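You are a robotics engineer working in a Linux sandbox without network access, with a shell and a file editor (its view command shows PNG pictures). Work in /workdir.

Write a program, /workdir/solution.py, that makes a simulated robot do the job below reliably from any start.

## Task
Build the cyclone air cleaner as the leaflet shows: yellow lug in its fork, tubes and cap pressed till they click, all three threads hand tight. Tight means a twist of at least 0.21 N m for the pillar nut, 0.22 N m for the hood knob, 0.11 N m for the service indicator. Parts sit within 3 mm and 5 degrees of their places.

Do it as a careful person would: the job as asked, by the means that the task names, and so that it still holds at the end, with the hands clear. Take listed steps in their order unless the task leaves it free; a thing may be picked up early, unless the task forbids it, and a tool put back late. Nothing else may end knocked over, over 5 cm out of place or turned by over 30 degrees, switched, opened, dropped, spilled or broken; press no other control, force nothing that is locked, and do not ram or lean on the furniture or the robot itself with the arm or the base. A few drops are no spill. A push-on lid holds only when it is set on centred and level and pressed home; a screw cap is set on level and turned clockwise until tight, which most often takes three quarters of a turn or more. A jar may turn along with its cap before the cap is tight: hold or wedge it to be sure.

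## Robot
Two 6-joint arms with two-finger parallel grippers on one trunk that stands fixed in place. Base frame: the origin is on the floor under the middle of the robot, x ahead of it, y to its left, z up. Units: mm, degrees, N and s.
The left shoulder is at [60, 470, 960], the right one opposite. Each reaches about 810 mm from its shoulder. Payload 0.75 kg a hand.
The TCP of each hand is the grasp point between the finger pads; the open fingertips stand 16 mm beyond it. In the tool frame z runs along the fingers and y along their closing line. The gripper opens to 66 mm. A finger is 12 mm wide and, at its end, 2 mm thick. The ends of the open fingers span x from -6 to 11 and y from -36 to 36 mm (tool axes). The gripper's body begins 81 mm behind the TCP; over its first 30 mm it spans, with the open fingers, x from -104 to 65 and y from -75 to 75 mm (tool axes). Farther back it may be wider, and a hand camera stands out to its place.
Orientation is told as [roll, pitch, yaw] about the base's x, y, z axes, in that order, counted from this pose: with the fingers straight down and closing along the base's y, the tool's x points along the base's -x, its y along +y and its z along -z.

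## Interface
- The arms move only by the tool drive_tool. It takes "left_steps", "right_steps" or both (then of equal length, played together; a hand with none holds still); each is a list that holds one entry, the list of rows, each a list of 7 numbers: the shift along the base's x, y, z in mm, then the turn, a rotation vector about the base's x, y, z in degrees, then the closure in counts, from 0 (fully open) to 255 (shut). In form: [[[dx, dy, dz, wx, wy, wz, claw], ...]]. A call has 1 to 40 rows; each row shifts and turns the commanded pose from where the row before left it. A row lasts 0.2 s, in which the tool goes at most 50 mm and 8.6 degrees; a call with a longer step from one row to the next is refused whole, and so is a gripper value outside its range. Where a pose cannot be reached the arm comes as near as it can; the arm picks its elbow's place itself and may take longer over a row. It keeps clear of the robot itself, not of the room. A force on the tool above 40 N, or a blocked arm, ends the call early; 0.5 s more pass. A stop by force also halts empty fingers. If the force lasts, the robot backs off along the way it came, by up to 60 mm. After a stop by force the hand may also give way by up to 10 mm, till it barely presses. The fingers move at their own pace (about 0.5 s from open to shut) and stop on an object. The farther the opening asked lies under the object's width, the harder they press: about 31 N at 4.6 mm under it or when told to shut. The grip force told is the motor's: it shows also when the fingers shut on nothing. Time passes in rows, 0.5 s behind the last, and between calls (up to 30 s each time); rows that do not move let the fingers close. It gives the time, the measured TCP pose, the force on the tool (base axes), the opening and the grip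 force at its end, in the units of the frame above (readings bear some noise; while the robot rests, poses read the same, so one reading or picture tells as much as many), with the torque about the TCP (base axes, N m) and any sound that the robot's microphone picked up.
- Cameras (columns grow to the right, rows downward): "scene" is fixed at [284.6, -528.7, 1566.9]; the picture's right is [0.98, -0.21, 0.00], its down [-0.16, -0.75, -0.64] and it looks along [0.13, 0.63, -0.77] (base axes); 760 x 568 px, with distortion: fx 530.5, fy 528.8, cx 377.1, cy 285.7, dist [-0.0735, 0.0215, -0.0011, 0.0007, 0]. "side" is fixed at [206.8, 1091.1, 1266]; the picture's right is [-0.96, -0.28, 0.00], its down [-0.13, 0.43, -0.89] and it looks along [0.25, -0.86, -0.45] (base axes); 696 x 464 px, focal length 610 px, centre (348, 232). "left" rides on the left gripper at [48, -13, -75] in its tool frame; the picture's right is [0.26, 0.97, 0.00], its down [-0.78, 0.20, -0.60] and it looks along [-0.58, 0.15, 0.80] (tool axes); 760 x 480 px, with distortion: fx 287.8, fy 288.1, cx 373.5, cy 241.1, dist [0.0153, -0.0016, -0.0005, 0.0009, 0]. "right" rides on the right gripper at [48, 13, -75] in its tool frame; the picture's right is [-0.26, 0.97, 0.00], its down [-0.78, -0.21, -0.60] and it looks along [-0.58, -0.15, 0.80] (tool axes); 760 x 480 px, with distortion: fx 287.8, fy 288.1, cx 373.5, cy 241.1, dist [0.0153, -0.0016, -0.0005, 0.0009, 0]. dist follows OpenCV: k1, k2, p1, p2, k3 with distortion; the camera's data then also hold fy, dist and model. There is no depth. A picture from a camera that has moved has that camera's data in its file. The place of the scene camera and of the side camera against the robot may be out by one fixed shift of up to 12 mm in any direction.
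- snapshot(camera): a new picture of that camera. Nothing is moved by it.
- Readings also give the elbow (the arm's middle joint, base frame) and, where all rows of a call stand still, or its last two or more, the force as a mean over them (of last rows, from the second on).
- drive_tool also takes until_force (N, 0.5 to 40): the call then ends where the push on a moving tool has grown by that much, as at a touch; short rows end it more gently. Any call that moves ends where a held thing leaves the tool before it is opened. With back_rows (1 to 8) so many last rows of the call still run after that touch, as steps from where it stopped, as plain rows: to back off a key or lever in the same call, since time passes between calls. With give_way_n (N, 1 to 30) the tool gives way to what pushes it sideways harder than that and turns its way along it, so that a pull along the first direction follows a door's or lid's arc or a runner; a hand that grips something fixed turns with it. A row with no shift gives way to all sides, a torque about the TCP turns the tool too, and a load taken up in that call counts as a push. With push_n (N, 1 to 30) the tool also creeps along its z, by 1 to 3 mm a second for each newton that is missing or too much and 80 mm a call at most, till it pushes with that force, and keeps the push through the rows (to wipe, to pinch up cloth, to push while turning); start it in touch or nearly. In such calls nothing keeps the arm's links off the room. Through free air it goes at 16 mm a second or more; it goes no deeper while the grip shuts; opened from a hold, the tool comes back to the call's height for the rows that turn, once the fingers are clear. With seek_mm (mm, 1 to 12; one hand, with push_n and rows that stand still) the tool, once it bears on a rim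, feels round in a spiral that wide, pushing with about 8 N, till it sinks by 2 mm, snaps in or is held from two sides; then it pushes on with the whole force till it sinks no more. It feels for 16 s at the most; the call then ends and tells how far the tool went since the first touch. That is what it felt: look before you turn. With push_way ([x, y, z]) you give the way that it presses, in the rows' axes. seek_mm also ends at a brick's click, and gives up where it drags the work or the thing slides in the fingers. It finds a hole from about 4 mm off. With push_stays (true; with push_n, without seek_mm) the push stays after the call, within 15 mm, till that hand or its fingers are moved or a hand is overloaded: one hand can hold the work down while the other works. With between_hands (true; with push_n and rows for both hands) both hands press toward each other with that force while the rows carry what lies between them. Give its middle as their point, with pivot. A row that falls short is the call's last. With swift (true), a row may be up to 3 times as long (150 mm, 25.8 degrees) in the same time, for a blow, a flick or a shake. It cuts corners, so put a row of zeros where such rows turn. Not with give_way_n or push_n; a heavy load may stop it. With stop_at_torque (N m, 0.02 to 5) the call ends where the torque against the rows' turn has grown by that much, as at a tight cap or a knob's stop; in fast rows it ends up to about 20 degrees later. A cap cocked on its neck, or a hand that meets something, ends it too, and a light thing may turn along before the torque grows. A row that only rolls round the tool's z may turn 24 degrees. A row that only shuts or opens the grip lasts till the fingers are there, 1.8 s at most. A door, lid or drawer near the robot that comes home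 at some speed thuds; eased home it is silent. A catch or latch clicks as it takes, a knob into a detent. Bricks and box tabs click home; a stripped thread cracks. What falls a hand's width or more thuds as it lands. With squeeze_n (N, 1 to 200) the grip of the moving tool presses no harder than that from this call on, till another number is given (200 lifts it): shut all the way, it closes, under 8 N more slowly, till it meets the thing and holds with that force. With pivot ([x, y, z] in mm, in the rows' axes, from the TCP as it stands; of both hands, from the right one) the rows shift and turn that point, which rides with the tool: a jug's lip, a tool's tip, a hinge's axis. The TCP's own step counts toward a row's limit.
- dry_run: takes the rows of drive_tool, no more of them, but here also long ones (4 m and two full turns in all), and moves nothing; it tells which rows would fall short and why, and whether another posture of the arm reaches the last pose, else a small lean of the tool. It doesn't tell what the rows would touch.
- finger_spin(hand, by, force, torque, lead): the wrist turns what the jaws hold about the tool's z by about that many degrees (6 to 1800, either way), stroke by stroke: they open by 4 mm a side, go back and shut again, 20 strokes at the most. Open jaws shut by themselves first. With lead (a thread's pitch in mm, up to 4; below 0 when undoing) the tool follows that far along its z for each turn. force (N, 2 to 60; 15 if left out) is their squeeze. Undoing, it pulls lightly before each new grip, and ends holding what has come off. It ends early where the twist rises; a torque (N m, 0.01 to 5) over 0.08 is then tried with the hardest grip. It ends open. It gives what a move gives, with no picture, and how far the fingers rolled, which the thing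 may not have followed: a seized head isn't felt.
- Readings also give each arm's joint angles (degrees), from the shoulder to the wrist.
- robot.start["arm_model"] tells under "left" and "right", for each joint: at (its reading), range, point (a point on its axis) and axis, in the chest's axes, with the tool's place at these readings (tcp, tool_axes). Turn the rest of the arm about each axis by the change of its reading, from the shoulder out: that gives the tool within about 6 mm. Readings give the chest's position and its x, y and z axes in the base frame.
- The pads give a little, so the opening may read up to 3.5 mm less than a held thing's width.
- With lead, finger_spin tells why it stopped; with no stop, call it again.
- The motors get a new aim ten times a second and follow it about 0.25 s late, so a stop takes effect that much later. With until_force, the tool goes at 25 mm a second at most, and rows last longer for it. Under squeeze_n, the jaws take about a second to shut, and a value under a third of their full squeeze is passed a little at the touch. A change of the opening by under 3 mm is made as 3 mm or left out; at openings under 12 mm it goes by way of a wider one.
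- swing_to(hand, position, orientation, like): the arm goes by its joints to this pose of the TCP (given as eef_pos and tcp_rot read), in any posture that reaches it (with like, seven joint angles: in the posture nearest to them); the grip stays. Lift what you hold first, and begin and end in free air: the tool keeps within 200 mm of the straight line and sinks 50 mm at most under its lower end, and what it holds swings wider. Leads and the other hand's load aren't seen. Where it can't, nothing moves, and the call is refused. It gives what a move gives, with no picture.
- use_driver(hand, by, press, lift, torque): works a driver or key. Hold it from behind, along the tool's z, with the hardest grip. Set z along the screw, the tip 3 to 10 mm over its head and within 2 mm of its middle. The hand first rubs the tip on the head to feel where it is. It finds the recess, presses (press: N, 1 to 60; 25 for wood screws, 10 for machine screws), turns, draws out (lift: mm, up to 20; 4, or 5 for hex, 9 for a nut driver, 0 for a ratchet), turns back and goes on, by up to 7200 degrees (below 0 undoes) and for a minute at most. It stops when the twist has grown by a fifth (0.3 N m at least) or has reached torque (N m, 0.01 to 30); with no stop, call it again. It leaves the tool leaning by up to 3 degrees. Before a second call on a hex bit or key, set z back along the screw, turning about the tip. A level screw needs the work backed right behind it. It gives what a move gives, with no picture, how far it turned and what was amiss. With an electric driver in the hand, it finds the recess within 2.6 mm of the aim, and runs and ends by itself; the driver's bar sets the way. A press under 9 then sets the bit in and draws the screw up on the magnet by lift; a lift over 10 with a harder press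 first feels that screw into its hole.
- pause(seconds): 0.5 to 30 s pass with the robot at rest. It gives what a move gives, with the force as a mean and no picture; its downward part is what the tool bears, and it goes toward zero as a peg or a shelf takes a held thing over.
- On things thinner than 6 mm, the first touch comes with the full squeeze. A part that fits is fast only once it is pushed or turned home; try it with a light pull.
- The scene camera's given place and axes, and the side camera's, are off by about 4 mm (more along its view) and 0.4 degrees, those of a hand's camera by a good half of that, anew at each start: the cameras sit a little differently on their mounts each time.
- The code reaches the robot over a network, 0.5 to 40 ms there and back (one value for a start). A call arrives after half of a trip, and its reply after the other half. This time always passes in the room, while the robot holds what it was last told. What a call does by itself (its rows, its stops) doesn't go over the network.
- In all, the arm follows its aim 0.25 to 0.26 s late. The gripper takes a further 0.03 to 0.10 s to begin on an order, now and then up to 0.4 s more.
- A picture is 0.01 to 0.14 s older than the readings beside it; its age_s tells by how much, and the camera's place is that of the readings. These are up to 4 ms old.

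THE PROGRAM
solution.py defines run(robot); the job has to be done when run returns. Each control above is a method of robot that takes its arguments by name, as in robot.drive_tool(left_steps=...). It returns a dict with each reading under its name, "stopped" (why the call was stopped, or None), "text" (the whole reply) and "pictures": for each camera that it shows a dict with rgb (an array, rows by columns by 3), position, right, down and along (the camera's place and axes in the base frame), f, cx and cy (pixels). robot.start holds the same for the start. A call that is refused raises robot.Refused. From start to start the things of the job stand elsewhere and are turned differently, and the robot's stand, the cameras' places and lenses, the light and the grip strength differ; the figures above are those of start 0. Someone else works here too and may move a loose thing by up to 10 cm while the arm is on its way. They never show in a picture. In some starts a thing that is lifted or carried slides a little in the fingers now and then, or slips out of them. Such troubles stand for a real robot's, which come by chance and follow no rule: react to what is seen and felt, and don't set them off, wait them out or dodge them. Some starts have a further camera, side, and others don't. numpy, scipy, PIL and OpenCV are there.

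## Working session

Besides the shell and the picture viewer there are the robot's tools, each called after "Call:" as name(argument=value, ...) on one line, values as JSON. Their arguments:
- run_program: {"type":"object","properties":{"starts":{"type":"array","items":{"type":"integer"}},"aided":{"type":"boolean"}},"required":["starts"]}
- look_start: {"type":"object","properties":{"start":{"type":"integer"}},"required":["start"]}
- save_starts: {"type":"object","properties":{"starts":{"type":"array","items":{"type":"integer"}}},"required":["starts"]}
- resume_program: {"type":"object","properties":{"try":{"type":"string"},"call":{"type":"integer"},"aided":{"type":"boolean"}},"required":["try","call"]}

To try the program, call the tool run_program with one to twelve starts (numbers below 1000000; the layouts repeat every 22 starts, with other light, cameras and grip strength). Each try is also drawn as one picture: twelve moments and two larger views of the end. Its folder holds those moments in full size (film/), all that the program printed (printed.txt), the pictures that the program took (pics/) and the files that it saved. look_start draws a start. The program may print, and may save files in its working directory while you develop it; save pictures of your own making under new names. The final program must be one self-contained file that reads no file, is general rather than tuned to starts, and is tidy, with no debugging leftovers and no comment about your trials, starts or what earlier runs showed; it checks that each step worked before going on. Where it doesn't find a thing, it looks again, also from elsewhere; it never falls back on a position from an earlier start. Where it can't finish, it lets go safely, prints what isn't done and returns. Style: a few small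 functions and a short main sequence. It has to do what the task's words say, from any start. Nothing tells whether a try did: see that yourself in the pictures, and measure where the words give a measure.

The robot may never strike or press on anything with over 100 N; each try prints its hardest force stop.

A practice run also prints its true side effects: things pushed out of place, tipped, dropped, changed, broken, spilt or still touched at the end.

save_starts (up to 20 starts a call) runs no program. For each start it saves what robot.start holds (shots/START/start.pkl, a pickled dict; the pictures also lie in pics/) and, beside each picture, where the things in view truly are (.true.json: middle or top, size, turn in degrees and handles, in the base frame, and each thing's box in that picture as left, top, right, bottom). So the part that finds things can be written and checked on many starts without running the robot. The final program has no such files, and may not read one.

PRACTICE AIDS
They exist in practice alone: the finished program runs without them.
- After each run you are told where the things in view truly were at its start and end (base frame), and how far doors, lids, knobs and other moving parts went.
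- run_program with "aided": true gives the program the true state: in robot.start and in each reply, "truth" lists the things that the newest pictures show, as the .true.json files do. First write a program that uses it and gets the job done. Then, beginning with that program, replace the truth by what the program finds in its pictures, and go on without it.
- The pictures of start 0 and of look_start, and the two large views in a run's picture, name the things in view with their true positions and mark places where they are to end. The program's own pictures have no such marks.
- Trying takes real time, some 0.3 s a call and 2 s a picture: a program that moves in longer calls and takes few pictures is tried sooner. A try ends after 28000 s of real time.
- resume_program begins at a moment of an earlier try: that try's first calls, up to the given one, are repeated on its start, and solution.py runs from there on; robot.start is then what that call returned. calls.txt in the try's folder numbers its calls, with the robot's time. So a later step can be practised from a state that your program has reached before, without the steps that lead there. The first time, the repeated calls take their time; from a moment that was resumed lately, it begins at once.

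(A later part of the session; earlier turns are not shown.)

```bash
cd /workdir/dev; cat src/30*.py src/40*.py
```

```text
# ---------------------------------------------------------------- pictures

MOUNTS = {"left": (48, -13, -75, -31.174, -23.975, 72.481), "right": (48, 13, -75, -25.718, -33.359, 100.843)}
# Cross sections of a finger in the tool frame: z, least and greatest x, inner and outer y counted from the pad.
FINGER = np.array([(16, -1.4, 8.6, 0, 2.5), (-40, -15, 20, 5, 21), (-56, -21, 27, 6, 30), (-81, -22, 27, 0, 42)])


def ramp(value, zero, one):
    return np.clip((value - zero) / (one - zero), 0, 1)


def colour_table():
    """For every white-balanced colour, in steps of four, how well it passes for each of the parts' colours."""
    steps = np.arange(2, 256, 4)
    hue, vivid, bright = cv2.cvtColor(grid(steps, steps, steps)[None].astype(np.float32), cv2.COLOR_RGB2HSV)[0].T
    vivid = vivid * bright / (bright + 12)

    def near(centre, width):
        return ramp(abs(wrap(hue - centre)), width + 8, width - 4)

    green = near(150, 26) * ramp(vivid, 0.12, 0.22) * ramp(bright, 25, 60)
    grey = ramp(vivid, 0.36, 0.22) * (1 - green)
    beige = np.maximum(near(46, 18) * ramp(vivid, 0.05, 0.16) * ramp(bright, 50, 90), 0.8 * grey * ramp(bright, 160, 200))
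    return np.stack([green, grey * ramp(bright, 60, 120), ramp(vivid, 0.45, 0.3) * (1 - green) * ramp(bright, 175, 115),
                     near(4, 16) * ramp(vivid, 0.28, 0.42), near(50, 20) * ramp(vivid, 0.28, 0.42),
                     near(215, 16) * ramp(vivid, 0.28, 0.42), beige, grey, 1 - green, 0.7 * (1 - green),
                     near(68, 40) * ramp(vivid, 0.25, 0.4)], -1).reshape(64, 64, 64, -1).astype(np.float32)


COLOURS = colour_table()


class View:
    """A picture from a hand camera, white-balanced on the bench's green."""

    def __init__(self, arm, picture):
        self.arm, self.read, self.gap = arm, arm.read, arm.gap
        self.rgb = np.asarray(picture["rgb"], np.uint8)
        self.focal = np.array([picture["f"], picture.get("fy", picture["f"])])
        self.centre = np.array([picture["cx"], picture["cy"]])
        self.lens = np.array(picture.get("dist", np.zeros(5)), float)
        self.locate()
        self.fingers = np.zeros(self.rgb.shape[:2] + (2,), np.uint8)
        for k, side in enumerate((-1, 1)):
            corners = np.vstack([grid(row[1:3], side * (row[3:] + self.gap / 2), row[:1]) for row in FINGER[:3]])
            outline = cv2.convexHull(self.project(apply(self.tool, corners)).astype(np.int32))
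            mask = cv2.fillConvexPoly(np.zeros(self.rgb.shape[:2], np.uint8), outline, 1)
            self.fingers[..., k] = cv2.dilate(mask, np.ones((7, 7)))
        self.free = 1 - self.fingers.max(-1)
        seen = self.rgb[::4, ::4][self.free[::4, ::4] > 0]
        bench = seen[(seen[:, 1] > 1.15 * seen[:, 0]) & (seen[:, 1] > 1.03 * seen[:, 2]) & (seen[:, 1] > 80)]
        if len(bench) > 1500:
            arm.gain = [109, 165, 140] / np.median(bench, 0)
        self.gain, self.smooth = arm.gain, cv2.GaussianBlur(self.rgb, (0, 0), 0.7)

    def colours(self, rgb):
        white = ramp(rgb.min(-1, keepdims=True).astype(np.float32), 215, 245)
        index = np.minimum(rgb * (white + (1 - white) * self.gain.astype(np.float32)), 255).astype(np.uint8) >> 2
        return COLOURS[index[..., 0], index[..., 1], index[..., 2]]

    def shows(self, points):
        """Which points are in the picture and not behind a finger."""
        pixels = self.project(points)
        sideways = ((points - self.tool[:3, 3]) @ self.tool[:3, 1])[..., None] * [-1, 1]
        behind = np.maximum(sideways, MOUNTS[self.arm.name][1] * np.array([-1, 1]) - 8) > self.gap / 2 + 2
        hidden = (behind & (sample(self.fingers, pixels) > 0)).any(-1)
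        return ((pixels > 6) & (pixels < np.array(self.rgb.shape[1::-1]) - 7)).all(-1) & ~hidden

    def locate(self):
        self.tool = forward(self.arm.side, self.read + self.arm.offset)
        self.pose = self.tool @ self.arm.mount
        self.eye = self.pose[:3, 3]

    def sensitivity(self):
        """Shift and turn of this camera for a unit of each joint offset and mount error of both arms."""
        joints = jacobian(self.arm.side, self.read + self.arm.offset)
        joints[:3] += np.radians(np.cross(joints[3:].T, self.eye - self.tool[:3, 3])).T
        own = np.c_[joints, np.kron(np.eye(2), self.tool[:3, :3])]
        return np.c_[own * (self.arm.side < 0), own * (self.arm.side > 0)]

    def project(self, points):
        x, y, z = np.moveaxis((points - self.eye) @ self.pose[:3, :3], -1, 0)
        z = np.maximum(z, 0.4 * np.hypot(x, y) + 1e-6)
        x, y, (k1, k2, p1, p2, k3) = x / z, y / z, self.lens
        r = x * x + y * y
        scale = 1 + r * (k1 + r * (k2 + r * k3)) + 2 * (p1 * y + p2 * x)
        scale = np.where(r < 3, scale, 1)
        return np.stack([x * scale + p2 * r, y * scale + p1 * r], -1) * self.focal + self.centre

    def rays(self, pixels):
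        """Sight lines in the camera's own frame."""
        matrix = np.vstack([np.c_[np.diag(self.focal), self.centre], UP])
        flat = cv2.undistortPoints(np.array(pixels, float).reshape(-1, 1, 2), matrix, self.lens)[:, 0]
        return unit(np.c_[flat, np.ones(len(flat))])


def sample(image, pixels):
    """The image's values at pixel positions of any array shape; zero outside."""
    flat = pixels.reshape(-1, 2).astype(np.float32)
    rows = np.resize(flat, (len(flat) // 1024 + 1, 1024, 2))
    values = cv2.remap(image, rows, None, cv2.INTER_LINEAR).reshape((-1,) + image.shape[2:])
    return values[:len(flat)].reshape(pixels.shape[:-1] + image.shape[2:])


def edges(view, part, others, reach):
    """Look for the part's outline up to `reach` mm from where it is expected.

    Gives the visible outline points, their normals in pixels per mm, the pixels to the best edge along each normal,
    how convincing that edge is, and how convincing it could be.
    """
    points, tangents = part.outline(view.eye)
    keep = view.shows(points)
    points, tangents = points[keep], tangents[keep]
    far, rays = norm(points - view.eye, axis=1), unit(points - view.eye)
    keep = cast([part, *others], view.eye, rays)[0] > far - 1.5
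    points, normals = points[keep], unit(np.cross(rays, tangents))[keep]
    pixels = view.project(points)
    across = view.project(points + normals) - pixels
    scale = norm(across, axis=1, keepdims=True)
    a, b = (cast([part, *others], view.eye, unit(points + side * normals / scale - view.eye))[1] for side in (-1.5, 1.5))
    span = int(np.clip(reach * view.focal[0] / norm(part.middle - view.eye), 2, 24))
    steps = np.arange(-span - 2, span + 3)
    rgb = sample(view.smooth, pixels[:, None] + steps[:, None] * (across / scale)[:, None]).astype(np.float32)
    slope = norm(rgb[:, 2:] - rgb[:, :-2], axis=-1)
    before, here, after = slope[:, :-2], slope[:, 1:-1], slope[:, 2:]
    n, like = np.arange(len(points)), view.colours(rgb)
    like_a, like_b = like[n, :, a], like[n, :, b]
    neutral = np.isin([a, b], (PALE, DARK, BEIGE, GREY, PLEATS, HOLE)).all(0)
    plain = (a == b) | neutral
    change = (like_a - like_b)[:, :-4] - (like_a - like_b)[:, 4:]
    own = np.where((a != GREEN)[:, None], like_a[:, :-4], like_b[:, 4:])
    fitting = np.where(plain[:, None], 0.1 + 0.4 * np.maximum(like_a[:, :-4], like_b[:, 4:]),
                       0.1 + 0.3 * own + 0.6 * np.clip(change / 1.6, 0, 1) * (0.3 + 0.7 * own))
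    merit = fitting * here ** 2 / (here ** 2 + 200) * ((here >= before) & (here > after))
    best = (merit * np.exp(-0.5 * (steps[2:-2] / span) ** 2)).argmax(1)
    offset = best - span + ((after - before) / (2 * np.maximum(2 * here - before - after, 1e-3)))[n, best].clip(-1, 1)
    return points, normals * scale, offset, merit[n, best], np.where(plain, 0.5, 1)


def leverage(points, normals, centre):
    """Pixels by which outline points move for a shift and a turn about the centre."""
    return np.c_[normals, np.radians(np.cross(points - centre, normals))]


def solve(slopes, offsets, weights, stiffness, drift, soft):
    """Robust least-squares step, held back by a prior of this stiffness from which the unknowns have drifted."""
    step = np.zeros(slopes.shape[1])
    for scale in (4, 2, 1.4, 1, 1, 1):
        pull = slopes.T * weights / (1 + ((offsets - slopes @ step) / (scale * soft)) ** 2) ** 2
        step = np.linalg.solve(pull @ slopes + stiffness, pull @ offsets - stiffness @ drift)
    return step


def fit(guess, views, others=(), spread=(30, 30, 1, 1, 1, 30), axes=np.eye(3), reaches=(8, 5, 3, 1.5, 1)):
    """Move a part till its outline lies on the pictures' edges; `spread` tells how far off it may be in these axes."""
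    part = Part(guess.kind, guess.pose)
    frame = np.kron(np.eye(2), axes)
    stiffness, drift = frame / np.square(spread) @ frame.T, np.zeros(6)
    for reach in reaches:
        points, normals, offsets, merit, best = map(np.concatenate, zip(*(edges(v, part, others, reach) for v in views)))
        if len(points) < 12:
            return Part(guess.kind, guess.pose)
        slopes = leverage(points, normals, part.middle)
        soft = np.maximum(0.4 * reach * norm(normals, axis=1), 1.2)
        step = solve(slopes, offsets, merit, stiffness, drift, soft)
        part.pose, drift = shift(part.middle) @ twist(step) @ shift(-part.middle) @ part.pose, drift + step
        part.quality = (merit * np.exp(-((offsets - slopes @ step) / soft) ** 2)).sum() / (best.sum() + 10 * len(views))
    return part


# ---------------------------------------------------------------- arms

def gravity(side, q, load=0.0):
    """Joint torques (N m) from the weight of the arm and of a load (kg)."""
    upper, fore, wrist, tool = links(side, q)
    axes = jacobian(side, q)[3:].T
    joints = np.array([frame[:3, 3] for frame in (upper, upper, fore, wrist, wrist, wrist)])
    masses = ((1, 0.8, joints[1:3].mean(0)), (2, 0.7, joints[2:4].mean(0)),
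              (5, 0.9, apply(tool, [-5, 0, -110])[0]), (5, load, tool[:3, 3]))
    return sum((np.arange(6) <= last) * kg * (np.cross(at - joints, -0.00981 * UP) * axes).sum(1)
               for last, kg, at in masses)


class Arm:
    """One arm. `read` is what the motors tell, `q` the true joint angles, `aim` what the motors were told."""

    def __init__(self, robot, name):
        self.robot, self.name = robot, name
        self.side = 1 if name == "right" else -1
        self.error, self.gain = np.zeros(12), np.ones(3)
        self.slack = np.zeros((3, 6))
        self.claw, self.load = 0.0, 0.0
        self.held, self.grasp, self.heard = None, None, ""
        self.home = inverse(self.side, outward(self.side, (270, -520 * self.side, 1080)))[0]
        self.update(robot.start)
        self.aim = self.read

    @property
    def offset(self):
        return self.error[:6]

    @property
    def mount(self):
        return moved(twist(MOUNTS[self.name]), self.error[6:])

    @property
    def q(self):
        return self.read + self.offset

    @property
    def pose(self):
        return forward(self.side, self.q)

    def update(self, reply):
        told = {key[len(self.name) + 1:]: value for key, value in reply.items() if key.startswith(self.name)}
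        rough = np.delete(told["joint angles"], 2)
        tool = shift(told["eef_pos"])
        tool[:3, :3] = Rotation.from_euler("xyz", told["tcp_rot"], degrees=True).as_matrix()
        weight = np.array([1, 1, 1, 2, 2, 2])
        miss = between(forward(self.side, rough), tool @ DOWN) * weight
        slope = jacobian(self.side, rough) * weight[:, None]
        self.read = rough + np.linalg.solve(slope.T @ slope + 4 * np.eye(6), slope.T @ miss)
        self.gap = told["finger_gap"]
        self.force, self.twist = np.array(told.get("mean force", told["wrist_force"])), told["moment"][2]
        self.reply, self.heard = reply, self.heard + str(reply.get("heard") or "")
        return reply

    def friction(self, q, push=0):
        """Middle and half width of the band within which each joint rests off its aim while the tool pushes down."""
        torque = gravity(self.side, q, self.load - push / 9.81)
        return torque * [0, 0.15, 0.135, 0.7, 0.5, 0], abs(torque) * [0, 0.085, 0.05, 0.1, 0.1, 0] + [0.14, 0.12, 0.18, 0.13, 0.18, 0.14]

    def within_reach(self, pose):
        """The pose, drawn in level towards the shoulder as far as the reach demands."""
        wrist = pose[:3, 3] - HAND * pose[:3, 2] - shoulder(self.side)
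        excess = norm(wrist[:2]) - np.sqrt(max(REACH ** 2 - wrist[2] ** 2, 0))
        return shift(-max(excess, 0) * unit(wrist * [1, 1, 0])) @ pose

    def backed_off(self, pose, distance):
        return self.within_reach(pose @ shift(0, 0, -distance))

    def raised(self, q, rise):
        lifted = inverse(self.side, self.within_reach(shift(rise * UP) @ forward(self.side, q)))[0]
        return np.clip(q + wrap(lifted - q), JOINT_LOW, JOINT_HIGH)

    def swing(self, q):
        """Go by the joints to these true angles; a move that is refused is made in halves."""
        aim = q - self.offset - self.friction(q)[0]
        pose = forward(self.side, aim)
        angles = Rotation.from_matrix((pose @ DOWN)[:3, :3]).as_euler("xyz", degrees=True)
        try:
            self.update(self.robot.swing_to(hand=self.name, position=pose[:3, 3].tolist(), orientation=angles.tolist(),
                                            like=np.insert(aim, 2, 0).tolist()))
            self.aim = aim
        except self.robot.Refused as refusal:
            note('refused', self.aim, aim)  # DEV
            if abs(aim - self.aim).max() < 5:
                raise Trouble(f"the {self.name} arm can't get there") from refusal
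            self.swing((self.q + q) / 2)
            self.swing(q)
        self.check_load()

    def check_load(self):
        """A part is lost once the fingers have shut further than it is wide; the nut may still hang by its pillar."""
        if self.held and self.gap < (3 if self.held.kind == "nut" else 12):
            lost, self.held, self.load, self.aim = self.held, None, 0, self.read
            lost.pose, lost.quality = self.pose @ self.grasp, 0
            self.grip(66)
            raise Trouble(f"the {lost.kind} slipped out of the fingers")

    def send(self, aims, **options):
        """Drive through a list of joint aims. Where the robot changed the aim by itself, it is set anew."""
        rows = []
        for a, b in itertools.pairwise(forward(self.side, [self.aim, *aims])):
            step = between(a, b)
            only_roll = np.allclose(a[:, 2:], b[:, 2:])
            pieces = int(max(norm(step[:3]) / 48, norm(step[3:]) / (23 if only_roll else 8.3))) + 1
            rows += [[*(step / pieces).tolist(), self.claw]] * pieces
        for first in range(0, len(rows), 40):
            self.update(self.robot.drive_tool(**{self.name + "_steps": [rows[first:first + 40]]}, **options))
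            if self.reply["stopped"] or "out of reach" in self.reply["text"]:
                self.swing(self.q)
                return False
        self.aim = aims[-1]
        return True

    def glide(self, goal, step=30, learn=0.0):
        """Move straight to a pose, leading each joint that has to turn by its friction; learn from what is left over."""
        start, q = self.pose, self.q
        way = between(start, goal)
        count = int(max(norm(way[:3]) / step, norm(way[3:]) / 6, 2)) + 1
        anchor, sense, aims = q, np.zeros(6, int), []
        for i in range(count):
            q = q + wrap(inverse(self.side, moved(start, way * (i + 1) / count), np.sign(q[4]))[0] - q)
            moving = abs(q - anchor) > [0.07, 0.07, 0.1, 0.25, 0.15, 0.4]
            sense, anchor = np.where(moving, np.sign(q - anchor), sense).astype(int), np.where(moving, q, anchor)
            sag, band = self.friction(q)
            aims.append(q - self.offset - sag + sense * band + self.slack[sense, range(6)])
        arrived = self.send(aims)
        self.slack[sense, range(6)] += learn * arrived * np.clip(q - self.q, -0.5, 0.5) * abs(sense) * ramp(q[2], 25, 65)
        return arrived

    def settle(self, goal, within=1.0, step=30):
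        """Glide through free air to a pose and correct until the tool is there; returns how far off it still is."""
        within *= 1 + ramp(inverse(self.side, goal)[0][2], 55, 25)
        for attempt in range(10):
            arrived = self.glide(goal, step, learn=0.2)
            off = norm(between(self.pose, goal) * [1, 1, 0.5, 0.7, 0.7, 0.3])
            if off < within * (1 + attempt / 10) or not arrived:
                break
        return off

    def press(self, force):
        """Lean straight down on what lies under the tool, by aiming each joint as far as it will give."""
        aim = self.read - self.friction(self.q, force)[0]
        self.send([*np.linspace(self.aim, aim, 5)[1:], aim, aim])

    def roll(self, angle):
        """Turn the tool about the line between its pads; clockwise from above for a positive angle."""
        turns = turn("z", np.linspace(0, angle, int(abs(angle) / 8.2) + 2)[1:])
        aims = inverse(self.side, forward(self.side, self.aim) @ shift(PAD) @ turns @ shift(-PAD))[0]
        return self.send(aims)

    def grip(self, gap, **options):
        self.claw = float(np.clip(255 * (1 - gap / 66), 0, 255))
        self.send([self.aim], **options)

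    def rest(self, seconds=0.5):
        self.update(self.robot.pause(seconds=seconds))

    def look(self):
        self.rest()
        return View(self, self.robot.snapshot(camera=self.name)["pictures"][self.name])
```

```bash
cd /workdir/dev; cat src/50*.py src/55*.py src/60*.py
```

```text
# ---------------------------------------------------------------- self-calibration

def landmarks(view):
    """Sight lines and descriptors of a picture's distinctive spots, and which of them are green like the bench."""
    sift = cv2.SIFT_create(1500, contrastThreshold=0.008, enable_precise_upscale=True)
    grey = cv2.cvtColor(view.rgb, cv2.COLOR_RGB2GRAY)
    spots, codes = sift.detectAndCompute(grey, cv2.erode(view.free, np.ones((35, 35))))
    pixels = cv2.KeyPoint_convert(spots)
    red, green, blue = sample(cv2.blur(view.rgb, (5, 5)), pixels).T
    return view.rays(pixels), np.sqrt(codes / codes.sum(1, keepdims=True)), (green > 1.2 * red) & (green > blue)


def matches(views):
    """Landmarks seen twice: the two views' numbers, the two sight lines, and whether the spot is green."""
    marks, found = [landmarks(view) for view in views], []
    for i, j in itertools.combinations(range(len(views)), 2):
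        (a, codes, green), (b, others, _) = marks[i], marks[j]
        unlike = 1 - codes @ others.T
        partner = unlike.argmin(1)
        best, second = np.partition(unlike, 1, axis=1)[:, :2].T
        normal = np.cross(a @ views[i].pose[:3, :3].T, b[partner] @ views[j].pose[:3, :3].T)
        k = np.flatnonzero((best < 0.64 * second) & (unlike.argmin(0)[partner] == np.arange(len(a)))
                           & (abs(normal @ unit(views[i].eye - views[j].eye)) < 0.2))
        if len(k) >= 15:
            ends = [ray[:, :2] / ray[:, 2:] for ray in (a[k], b[partner[k]])]
            k = k[cv2.findEssentialMat(*ends, np.eye(3), cv2.RANSAC, 0.999, 0.004)[1].ravel() > 0]
        if len(k) >= 12:
            k = k[::len(k) // 100 + 1]
            found.append((np.full(len(k), i), np.full(len(k), j), a[k], b[partner[k]], green[k]))
    return [np.concatenate(column) for column in zip(*found)]


def sight_lines(views, pairs):
    """For each landmark: its slopes by the arms' errors, the pixels by which its sight lines miss, and its height."""
    first, second, *rays, _ = pairs
    poses, moves = np.array([view.pose[:3] for view in views]), np.array([view.sensitivity() for view in views])
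    a, b = (np.einsum("nij,nj->ni", poses[k, :, :3], ray) for k, ray in zip((first, second), rays))
    base, normal = poses[second, :, 3] - poses[first, :, 3], np.cross(a, b)
    across_a, across_b = np.cross(b, base), np.cross(base, a)
    scale = views[0].focal[0] / np.hypot(norm(across_a, axis=1), norm(across_b, axis=1))
    slopes = (np.einsum("ni,nij->nj", np.c_[-normal, np.radians(np.cross(a, across_a))], moves[first])
              + np.einsum("ni,nij->nj", np.c_[normal, np.radians(np.cross(b, across_b))], moves[second]))
    height = poses[first, 2, 3] - a[:, 2] * (across_a * normal).sum(1) / (normal ** 2).sum(1)
    return slopes * scale[:, None], -scale * (normal * base).sum(1), height


def correct(arms, slopes, offsets, weights, soft):
    """One step in the arms' errors and in any further unknowns; returns the step in the latter."""
    spread = np.r_[np.tile([1.5, 0.5, 0.5, 3, 2, 3, 2.5, 2.5, 2.5, 0.3, 0.3, 0.3], 2), np.full(slopes.shape[1] - 24, 10)]
    drift = np.r_[arms[0].error, arms[1].error, 0 * spread[24:]]
    step = solve(slopes, offsets, weights, np.diag(0.3 / spread ** 2), drift, soft)
    for arm, own in zip(arms, step[:24].reshape(2, 12)):
        arm.error = arm.error + own
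    return step[24:]


def calibrate(arms, views, pairs):
    """Find the joint offsets and camera mounts with which all sight lines meet; returns the bench's height."""
    for soft in (12, 6, 3, 1.5, 1, 1):
        slopes, miss, height = sight_lines(views, pairs)
        correct(arms, slopes, miss, 1, soft)
        for view in views:
            view.locate()
    return np.median(height[pairs[-1] & (abs(miss) < 1)])


def sharpen(arms, views, pairs, parts, level):
    """Refine the calibration on the outlines of parts that stand upright on the bench; returns the bench's height."""
    unknowns = np.eye(1 + 3 * len(parts))
    for reach in (5, 3, 2, 1, 1):
        slopes, miss, _ = sight_lines(views, pairs)
        rows = [(np.c_[slopes, np.zeros((len(miss), len(unknowns)))], miss, np.ones(len(miss)))]
        for (k, part), view in itertools.product(enumerate(parts), views):
            part.pose = shift(*part.pose[:2, 3], level) @ turn("z", bearing(part.pose[:, 0]))
            points, normals, offsets, merit, _ = edges(view, part, parts[:k] + parts[k + 1:], reach)
            own = leverage(points, normals, part.middle)[:, [2, 0, 1, 5]] @ unknowns[[0, 3 * k + 1, 3 * k + 2, 3 * k + 3]]
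            rows.append((np.c_[-leverage(points, normals, view.eye) @ view.sensitivity(), own], offsets, merit))
        step = correct(arms, *map(np.concatenate, zip(*rows)), max(1, reach / 2))
        level += step[0]
        for part, (x, y, yaw) in zip(parts, step[1:].reshape(-1, 3)):
            part.pose = moved(part.pose, [x, y, step[0], 0, 0, yaw])
        for view in views:
            view.locate()
    return level


# ---------------------------------------------------------------- finding parts

CELL, LAYERS = 3, np.array([4, 14, 24, 46, 62, 84])
# The ways in which a part may rest: its tilt and the height of its middle over the bench.
RESTING = {"cap": [(0, 7)], "safety element": [(0, 29), (90, 26)],
           "nut": [(97, 8), (0, 58)], "indicator": [(90, 14), (0, 33), (180, 24)],
           "washer": [(0, 3), (0, 24)], "knob": [(0, 11), (0, 28), (90, 18), (180, 11)],
           "tube": [(90, 13.5), (0, 23), (0, 33), (180, 23)]}


def placed(kind, middle, yaw=0, lean=0):
    part = Part(kind, shift(middle) @ turn("z", yaw) @ turn("y", lean))
    part.pose = part.pose @ shift(0, 0, -part.height / 2)
    return part


def best_views(views, part, others, count=5):
    """The views that show the part largest and least hidden."""
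    def worth(view):
        points = part.middle + 0.5 * part.size * grid((-1, 0, 1), (-1, 0, 1), (0.2,))
        far = norm(points - view.eye, axis=1)
        clear = cast(others, view.eye, unit(points - view.eye))[0] > far - 5
        return (view.shows(points) & clear).mean() ** 2 * (view.eye[2] - part.middle[2]) / far.mean() ** 2

    return sorted(views, key=worth, reverse=True)[:count]


def disc(radius):
    return cv2.getStructuringElement(cv2.MORPH_ELLIPSE, (2 * (radius // CELL) + 1,) * 2)


class Chart:
    """The colours that the views agree on, in level layers over a stretch of the bench."""

    def __init__(self, views, level, low, high):
        self.views, self.level, self.low = views, level, np.array(low)
        self.cells = np.moveaxis(np.mgrid[low[0]:high[0]:CELL, low[1]:high[1]:CELL], 0, -1)
        self.layers = []
        for z in level + LAYERS:
            points = np.dstack([self.cells, np.full(self.cells.shape[:2], z)])
            total, count = 0, 1e-3
            for view in views:
                pixels, drop = view.project(points), view.eye[2] - z
                weight = sample(view.free, pixels) * (drop / norm(points - view.eye, axis=-1)) ** 5 * 300 / drop
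                weight = weight[..., None].astype(np.float32)
                total, count = total + weight * view.colours(sample(view.smooth, pixels)), count + weight
            self.layers.append(np.moveaxis(total / count, -1, 0).copy())
        self.bare = cv2.morphologyEx(np.uint8(self.layers[0][GREEN] > 0.5), cv2.MORPH_OPEN, disc(5))
        self.bench = cv2.fillConvexPoly(0 * self.bare, cv2.convexHull(cv2.findNonZero(self.bare)), 1)

    def at(self, image, points):
        return sample(image, (points[..., 1::-1] - self.low[::-1]) / CELL)

    def clutter(self, known):
        """Cells under large things that are no known parts."""
        covered = self.layers[0][GREEN] < 0.25
        for part in known:
            eyes = np.c_[self.cells.reshape(-1, 2), np.full(covered.size, self.level + 300)]
            covered &= cast([part], eyes, -UP)[1].reshape(covered.shape) == GREEN
        return cv2.morphologyEx(np.uint8(covered), cv2.MORPH_OPEN, disc(48))

    def likeness(self, part):
        """For each cell, how much the chart there looks like this part, which stands over the origin."""
        steps = np.arange(-(part.size // CELL) - 4, part.size // CELL + 5) * CELL
        depth, colour = (v.reshape(len(steps), -1) for v in cast([part], grid(steps, steps, [200]), -UP))
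        layer = abs(np.minimum(depth, 200)[..., None] + LAYERS - 195).argmin(-1)
        total, count = 0, 0
        for k, c in {*zip(layer.ravel(), colour.ravel())}:
            inner = (layer == k) & (colour == c)
            if c not in (GREEN, HOLE):
                around = cv2.dilate(np.uint8(inner), np.ones((7, 7))) * (colour == GREEN)
                kernel, share = inner / inner.sum() - 0.6 * around / max(around.sum(), 1), np.sqrt(inner.sum())
                total, count = total + share * cv2.filter2D(self.layers[k][c], -1, kernel), count + share
        return total / count

    def guesses(self, kind, lean, height, known, count):
        """The likeliest places and turns of a part that rests in one way."""
        yaws = np.arange(0, 360, 15) if lean % 180 or kind in ("rack", "canister", "head") else np.zeros(1)
        maps = np.array([self.likeness(placed(kind, (0, 0, height), yaw, lean)) for yaw in yaws])
        middles = np.dstack([self.cells, np.full(maps.shape[1:], self.level + height)])
        maps *= cv2.dilate(self.bench, disc(6)) * (1 - self.clutter(known) if kind in RESTING else 1)
        maps *= np.minimum(*(norm(self.cells - shoulder(side)[:2], axis=-1) for side in (-1, 1))) < 790
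        for part in known:
            near = norm(middles - part.middle, axis=-1) < part.size
            maps[:, near] *= part.distance(middles[near] + 2 * UP) > -4
        for _ in range(count):
            k, *cell = np.unravel_index(maps.argmax(), maps.shape)
            guess = placed(kind, middles[*cell], yaws[k], lean)
            if maps[k, *cell] < 0.08:
                return
            yield guess
            maps[np.multiply.outer(abs(wrap(yaws - yaws[k])) < 50, norm(middles - guess.middle, axis=-1) < 14)] = 0

    def fits(self, guesses, known, reaches):
        """Fits from these guesses that can stand where they are, best first.

        It counts against a fit that it is tipped, and against a tube that it lies by a sheet of paper.
        """
        white = (self.layers[0][PALE] - self.layers[0][DARK]).clip(0)
        paper, fits = cv2.blur(self.clutter(known) * white, (25, 25)), []
        for guess in guesses:
            views = best_views(self.views, guess, known)
            for tipping in (1,) if guess.kind in ("rack", "canister") else (0.1, 25):
                part = fit(guess, views, known, (20, 20, 6, tipping, tipping, 30), reaches=reaches)
                tipped = min(abs(tilt(part.pose) - lean) for lean in (0, 90, 97, 180))
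                part.quality *= 1 - 0.08 * ramp(tipped, 1, 5) - self.at(paper, part.middle) * (part.kind == "tube")
                if part.quality > 0.12 and stands_free(part, known, self.level):
                    fits.append(part)
        return sorted(fits, key=lambda part: -part.quality - 0.02 * part.pose[2, 2])

    def find(self, kind, known, count=1):
        """The parts of a kind that fit the pictures best and do not overlap known parts."""
        ways = RESTING.get(kind, [(0, Part(kind, None).height / 2)])
        guesses = [guess for lean, height in ways
                   for guess in self.guesses(kind, lean, height, known, 4 + (6 + 4 * count) * (lean % 180 > 0))]
        for rack in (part for part in known if part.kind == "rack" and kind in ("tube", "indicator", "nut")):
            guesses += [Part(kind, rack.pose @ shift(x, y, 10)) for x, y in rack.solids[1:9, :2]]
        likely, found = [], []
        for part in self.fits(guesses, known, (8, 5, 3, 1.5, 1)):
            if len(likely) < count + 4 and all(norm(part.middle - other.middle) > 20 for other in likely):
                likely.append(part)
        for part in self.fits([twin for part in likely for twin in look_alikes(part)], known, (6, 3, 2, 1)):
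            if len(found) < count and stands_free(part, found, self.level):
                found.append(grounded(part, self.level))
        return found


def grounded(part, level):
    """The part, lifted or lowered onto the bench or the rack if it was fitted only a little off them."""
    lowest = part.outline(part.middle + 500)[0][:, 2].min() - level
    for deck in (0, 18):
        if abs(lowest - deck) < 3.5:
            part.pose = shift(0, 0, deck - lowest) @ part.pose
    return part


def stands_free(part, others, level):
    """Whether a part can be where it was fitted: on or near the bench, and not inside anything."""
    points = part.outline(part.middle + 500)[0]
    core = np.vstack([points, (points + part.middle) / 2]) if part.kind in ("tube", "knob") else points
    inside = any(norm(part.middle - other.middle) < 10 or (other.distance(core) < -2.5).mean() > 0.08 for other in others)
    return -5 < points[:, 2].min() - level < 34 and not inside


def look_alikes(part):
    """A part in its pose, in nearby ones, and in those in which it looks much the same."""
    changes = [np.eye(4)]
    if part.kind in ("tube", "knob"):
        changes += [shift(0, 0, part.height + along) @ turn("y", 180) for along in (-3, 3)]
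    if part.kind in ("canister", "rack"):
        changes.append(turn("z", 180))
    poses = [part.pose @ change for change in changes]
    if part.kind in RESTING and tilt(part.pose) > 45:
        poses += [moved(part.pose, [0, 0, 0, 0, 0, yaw]) for yaw in (-9, -4, 4, 9)]
    return [Part(part.kind, pose) for pose in poses]


def rightly_turned(part, views, others):
    """The part; if it is the head, turned by up to a twelfth of a turn to where its holes are seen."""
    if part.kind != "head":
        return part
    seen = max((fit(Part("head", part.pose @ turn("z", yaw)), views, others, (4, 4, 3, 0.5, 0.5, 12), reaches=(6, 4, 2, 1))
                for yaw in range(-24, 25, 12)), key=lambda head: head.quality)
    return Part("head", part.pose @ turn("z", between(part.pose, seen.pose)[5]))


def lug_votes(head, views, others):
    """For each sixth of a turn, how much the views speak for the head's lug being there."""
    spots = apply(head.pose @ turn("z", np.arange(0, 360, 60)), grid((-3, 3), (-74, -78), (17.5,))).reshape(-1, 3)
    votes = np.zeros(len(spots))
    for view in views:
        clear = cast([head, *others], view.eye, unit(spots - view.eye))[0] > norm(spots - view.eye, axis=1) - 2
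        yellow = view.colours(sample(view.smooth, view.project(spots)))[:, YELLOW]
        votes = votes + (view.shows(spots) & clear) * (yellow - 0.2)
    return votes.reshape(6, -1).mean(1)


# ---------------------------------------------------------------- the bench: what is where, and how to get around it

CORNERS = (210, -560), (900, 880)
# Survey poses: a point, and the tool's lean, roll and sway there.
SURVEY = {
    "left": [(320, 680, 950, 15, -135, -15), (430, 180, 1090, 15, -135, 25), (300, 540, 1070, 0, -95, 15),
             (470, 470, 1050, -20, -70, 5), (230, 600, 1130, -10, -10, -25), (270, 210, 1070, -10, 25, 10),
             (470, 410, 1020, 30, 90, -25), (560, 280, 1040, 10, 100, -20), (250, 310, 1070, 25, 125, -5),
             (530, 590, 1110, 30, 140, 15)],
    "right": [(460, -410, 1110, -10, 135, 20), (520, -120, 980, 25, 140, -10), (360, -400, 1000, 15, 110, -10),
              (460, -370, 960, 20, 50, 20), (450, -330, 1110, -5, 40, -20), (240, -360, 1130, 0, -10, 5),
              (440, -160, 1070, 10, -65, 25), (270, -210, 1080, 30, -55, -10), (450, -370, 1020, 25, -135, 25),
              (430, -10, 940, 30, -135, -5)]}


@cache
def hand_points(gap):
    """Points on the fingers, and points on the gripper's body and wrist, in the tool frame."""
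    fingers = []
    for z in (16, 10, 3, -6, -18, -32, -48, -64):
        low, high, inner, outer = (np.interp(-z, -FINGER[:, 0], column) for column in FINGER[:, 1:].T)
        across = np.array([inner, outer]) + gap / 2
        fingers.append(grid(np.linspace(low, high, 3), np.r_[across, -across], [z]))
    body = [grid(np.linspace(-104, 65, 8), np.linspace(-75, 75, 7), [-81]),
            grid(np.linspace(-112, 65, 5), (-75, 0, 75), (-115, -150)), grid((-35, 35), (-35, 35), (-190, -230))]
    return np.vstack(fingers), np.vstack(body)


def strain(arm, poses):
    """Joint angles for tool poses, and how awkward each posture is: infinitely so where it is out of reach."""
    q, possible = inverse(arm.side, poses)
    cost = (2 * ramp(q[..., 2], 60, 25) ** 2 + (q[..., 3] / 80) ** 2 + 0.3 * (q[..., 5] / 120) ** 2
            + ramp(q[..., 4], 40, 14) + ramp(q[..., 4], 100, 116)
            + 4 * ramp(q[..., 1], 60, 69) + 2 * ramp(q[..., 2], 130, 150) + 2 * ramp(abs(q[..., 5]), 145, 164))
    return q, np.where(possible, cost, np.inf)


class Bench:
    """Both arms and all that they have seen."""

    def __init__(self, robot):
        self.arms = self.left, self.right = Arm(robot, "left"), Arm(robot, "right")
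        self.parts, self.fitted, self.reserved = [], [], []

    def go_home(self, arm):
        self.travel(arm, forward(arm.side, arm.home))

    def tour(self):
        """Pictures of the whole bench from both hands; poses too near to a known part are left out."""
        views = []
        for arm in self.arms:
            for *point, lean, roll, sway in SURVEY[arm.name]:
                pose = outward(arm.side, point, lean, roll, sway)
                with suppress(Trouble):
                    if not self.parts or self.hand_room(arm, pose, arm.gap) > 25:
                        self.travel(arm, pose)
                        views.append(arm.look())
        return views

    def survey(self):
        """Calibrate the arms and find all parts; those that are not clearly seen count as lost."""
        views = self.tour()
        pairs, corners = matches(views), CORNERS
        self.level = calibrate(self.arms, views, pairs)
        self.chart = Chart(views, self.level, *corners)
        for kind in SHAPES:
            if kind == "cap":
                self.level = sharpen(self.arms, views, pairs, self.parts, self.level)
                self.chart = Chart(views, self.level, *corners)
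            count = 6 if kind == "tube" else 1
            unseen = [placed(kind, (480, 0, self.level - 200)) for _ in range(count)]
            self.parts += (self.chart.find(kind, self.parts, count) + unseen)[:count]
        self.map_out()
        self.find_lug(views)
        for part in self.parts:
            part.quality *= part.quality > 0.3

    def map_out(self):
        """Note the stretch of bench that the parts stand on, in the rack's axes, and how high the things behind may be."""
        rims = np.vstack([part.outline(part.middle + 500)[0] for part in self.parts if part.quality > 0.38])
        self.area = np.quantile(apply(inv(self.part("rack").pose), rims)[:, :2], (0, 1), axis=0) + [(0, 0), (0, 70)]
        behind = self.chart.cells[..., 0] > rims[:, 0].min() + 110
        depth = CELL * cv2.distanceTransform(self.chart.clutter(self.parts) * behind, cv2.DIST_L2, 3)
        self.skyline = np.where(depth > 0, np.minimum(6 + 2.2 * depth, 290), 0) * np.maximum.accumulate(self.chart.bench, 0)

    def find_lug(self, views):
        """The head looks much the same every sixth of a turn: take the turn that has yellow where the lug should be."""
        head = self.part("head")
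        votes = lug_votes(head, views, self.others(head))
        note('lug', votes)  # DEV
        if np.diff(np.sort(votes))[-1] < 0.8:
            votes += lug_votes(head, self.look_at(head, 4, 230), self.others(head))
        head.pose = head.pose @ turn("z", 60 * votes.argmax())

    def part(self, kind):
        return next((part for part in self.parts if part.kind == kind), None)

    def others(self, *parts):
        return [part for part in self.parts if part not in parts]

    @property
    def relay(self):
        """The spot on the rack that both hands reach."""
        return apply(self.part("rack").pose, (0, 70, 18))[0]

    def loose(self):
        return [part for part in self.others(*self.fitted) if part.kind in HOLDS]

    def follow(self, part, views, quality):
        """Where a part of the assembly is seen well enough, move the whole assembly to where that part is seen."""
        spread = (20, 20, 0.3, 0.01, 0.01, 10 if part.kind in ("canister", "head") else 0.01)
        seen = fit(part, views, self.others(part), spread)
        note('  follow', part.kind, 'q %.2f' % seen.quality, between(part.pose, seen.pose)[[0, 1, 5]])  # DEV
        if seen.quality > quality:
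            change = moved(part.pose, between(part.pose, seen.pose) * [1, 1, 0, 0, 0, 1]) @ inv(part.pose)
            for member in (self.part("canister"), *self.fitted):
                member.pose = change @ member.pose
        return seen.quality > quality

    def room(self, points, *ignored, limit=50):
        """How far points are from the parts, the clutter and the robot's stand, up to a limit."""
        flat = points.reshape(-1, 3)
        skyline = self.chart.at(self.skyline, flat)
        room = np.where(skyline > 0, (flat[:, 2] - self.level - skyline) / 2, limit).clip(max=limit)
        room = np.minimum(room, np.maximum(flat[:, 0] - 205, flat[:, 2] - 840))
        low, high = flat.min(0), flat.max(0)
        for part in self.others(*ignored):
            middle = part.middle
            if norm(middle - middle.clip(low, high)) < part.size + limit:
                near = np.flatnonzero(np.square(flat - middle) @ np.ones(3) < np.square(part.size + room.clip(0)))
                room[near] = np.minimum(room[near], part.distance(flat[near]))
        return room.reshape(points.shape[:-1])

    def hand_room(self, arm, poses, gap, *ignored, limit=30):
        """The room that the fingers, the hand and the forearm have in each pose; fingertips may touch the bench."""
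        fingers, body = (apply(poses, points) for points in hand_points(round(gap)))
        wrist = apply(poses, [(0, 0, -HAND)])
        forearm = wrist + unit(shoulder(arm.side) + 100 * UP - wrist) * np.arange(40, 200, 30)[:, None]
        rooms = [self.room(points, *ignored, limit=limit + margin).min(-1) - margin
                 for points, margin in ((fingers, 0), (body, 8), (forearm, 40))]
        return np.min([*rooms, 8 * (fingers[..., 2].min(-1) - self.level + 1), body[..., 2].min(-1) - self.level - 4], 0)

    def travel(self, arm, pose):
        """Swing to a pose, by way of higher ones where something is in the way; the other arm goes home first."""
        other = self.right if arm is self.left else self.left
        if abs(other.q - other.home).max() > 10 and not np.allclose(pose, forward(arm.side, arm.home)):
            self.go_home(other)
        ends, routes = (arm.q, inverse(arm.side, pose)[0]), []
        if not self.parts:
            return arm.swing(ends[1])
        for rises in sorted(itertools.product((0, 50, 110, 180, 260), repeat=2), key=sum):
            stops = [ends[0], *(arm.raised(q, rise) for q, rise in zip(ends, rises) if rise), ends[1]]
            poses = forward(arm.side, np.vstack([np.linspace(a, b, int(abs(a - b).max() / 4) + 6)
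                                                 for a, b in itertools.pairwise(stops)]))
            room = self.hand_room(arm, poses, arm.gap, arm.held)
            if arm.held:
                load = apply(poses @ arm.grasp, Part(arm.held.kind, np.eye(4)).outline(np.full(3, 500))[0][::3])
                room = np.minimum.reduce([room, self.room(load, arm.held).min(-1), load[..., 2].min(-1) - self.level])
            away = norm(poses[:, None, :3, 3] - poses[[0, -1], :3, 3], axis=-1)
            wanted = np.minimum(room[[0, -1]] - 4 + 0.15 * away, 28).min(1)
            routes.append(((room - wanted).min(), stops))
            if routes[-1][0] > 0:
                break
        spare, stops = max(routes, key=lambda route: route[0])
        if spare < -18:
            raise Trouble("there is no free way for the arm")
        for q in stops[1:]:
            arm.swing(q)

    def viewpoints(self, arm, part, distance):
        """Tool poses that show a part above the fingers from this far, their costs and their sight lines."""
        turns = grid((-20, 0, 20, 40, 55), range(-150, 151, 30), (-25, 0, 25))
        focus = apply(arm.mount, distance * unit(np.array([0, -0.38, 1])))[0]
        poses = outward(arm.side, part.middle, *turns.T) @ shift(-focus)
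        q, cost = strain(arm, poses)
        q, poses, cost = q[cost < 9], poses[cost < 9], cost[cost < 9]
        eyes = (poses @ arm.mount)[:, :3, 3]
        sight = unit(part.middle - eyes)
        top = part.middle + UP * abs(part.pose[2, 2]) * part.height / 2
        hidden = cast(self.others(part), eyes, unit(top - eyes))[0] < norm(top - eyes, axis=1) - 5
        cost += 4 * hidden + 3 * (1 + sight[:, 2]) + abs(q - arm.q).max(1) / 200
        return poses, np.where(self.hand_room(arm, poses, arm.gap) > 18, cost, np.inf), sight

    def look_at(self, part, count, distance, arm=None):
        """Pictures of a part from several sides, by default with the nearer arm."""
        arm = arm or min(self.arms, key=lambda arm: norm(part.middle - shoulder(arm.side)))
        options = [self.viewpoints(arm, part, distance + more) for more in (0, 60, 140)]
        poses, cost, sight = map(np.concatenate, zip(*[(p, c + 1.5 * k, s) for k, (p, c, s) in enumerate(options)]))
        views = []
        for _ in range(count + 3):
            if len(views) < count and np.isfinite(cost).any():
                best = cost.argmin()
                cost = cost + 5 * ramp(norm(sight - sight[best], axis=1), 0.8, 0)
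                with suppress(Trouble):
                    self.travel(arm, poses[best])
                    views.append(arm.look())
        if not views:
            raise Trouble(f"the {part.kind} is out of the cameras' reach")
        return views

    def surface(self, place, *ignored):
        """The height of whatever is topmost at a place."""
        return self.level + max(400 - cast(self.others(*ignored), [(*place, self.level + 400)], -UP)[0][0], 0)

    def spot(self, part, views, corners, others):
        """The best fit of a part: within these corners of the bench, on top of the assembly, or askew where it was left."""
        found = Chart(views, self.level, *corners).find(part.kind, others)
        stud = self.part("canister").middle[:2]
        deck = self.surface(stud + (30, 0), part)
        if deck > self.level + 30 and part.kind in HOLDS:
            found += Chart(views, deck, stud - 150, stud + 150).find(part.kind, others)
            found = [seen for seen in found if seen.middle[2] < deck or norm(seen.middle[:2] - stud) < 80]
        left = fit(part, best_views(views, part, others), others, (10, 10, 10, 15, 15, 15))
        return max([*found, left if left.quality > 0.4 else Part(part.kind, part.pose)], key=lambda seen: seen.quality)

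    def search(self, part):
        """Find a part that is not where it was thought to be: nearby, or else anywhere on the bench."""
        group = [self.part("canister"), *self.fitted] if part.kind == "canister" else [part]
        place, reach = part.middle[:2], 125 + part.size
        views = self.look_at(placed("washer", (*place, self.surface(place, *group) + 15)), 4, 300)
        seen = self.spot(part, views, (place - reach, place + reach), self.others(*group))
        note('SEARCH', tell(seen), true(part.kind, seen.middle))  # DEV
        if seen.quality < 0.3:
            views += self.tour()
            seen = self.spot(part, views, CORNERS, self.others(*group))
            note('SEARCH ALL', tell(seen))  # DEV
        change, part.quality = seen.pose @ inv(part.pose), seen.quality
        if not seen.quality:
            raise Trouble(f"the {part.kind} is nowhere to be seen")
        for member in group:
            member.pose = change @ member.pose
        if part.kind == "head":
            self.find_lug(views)
```

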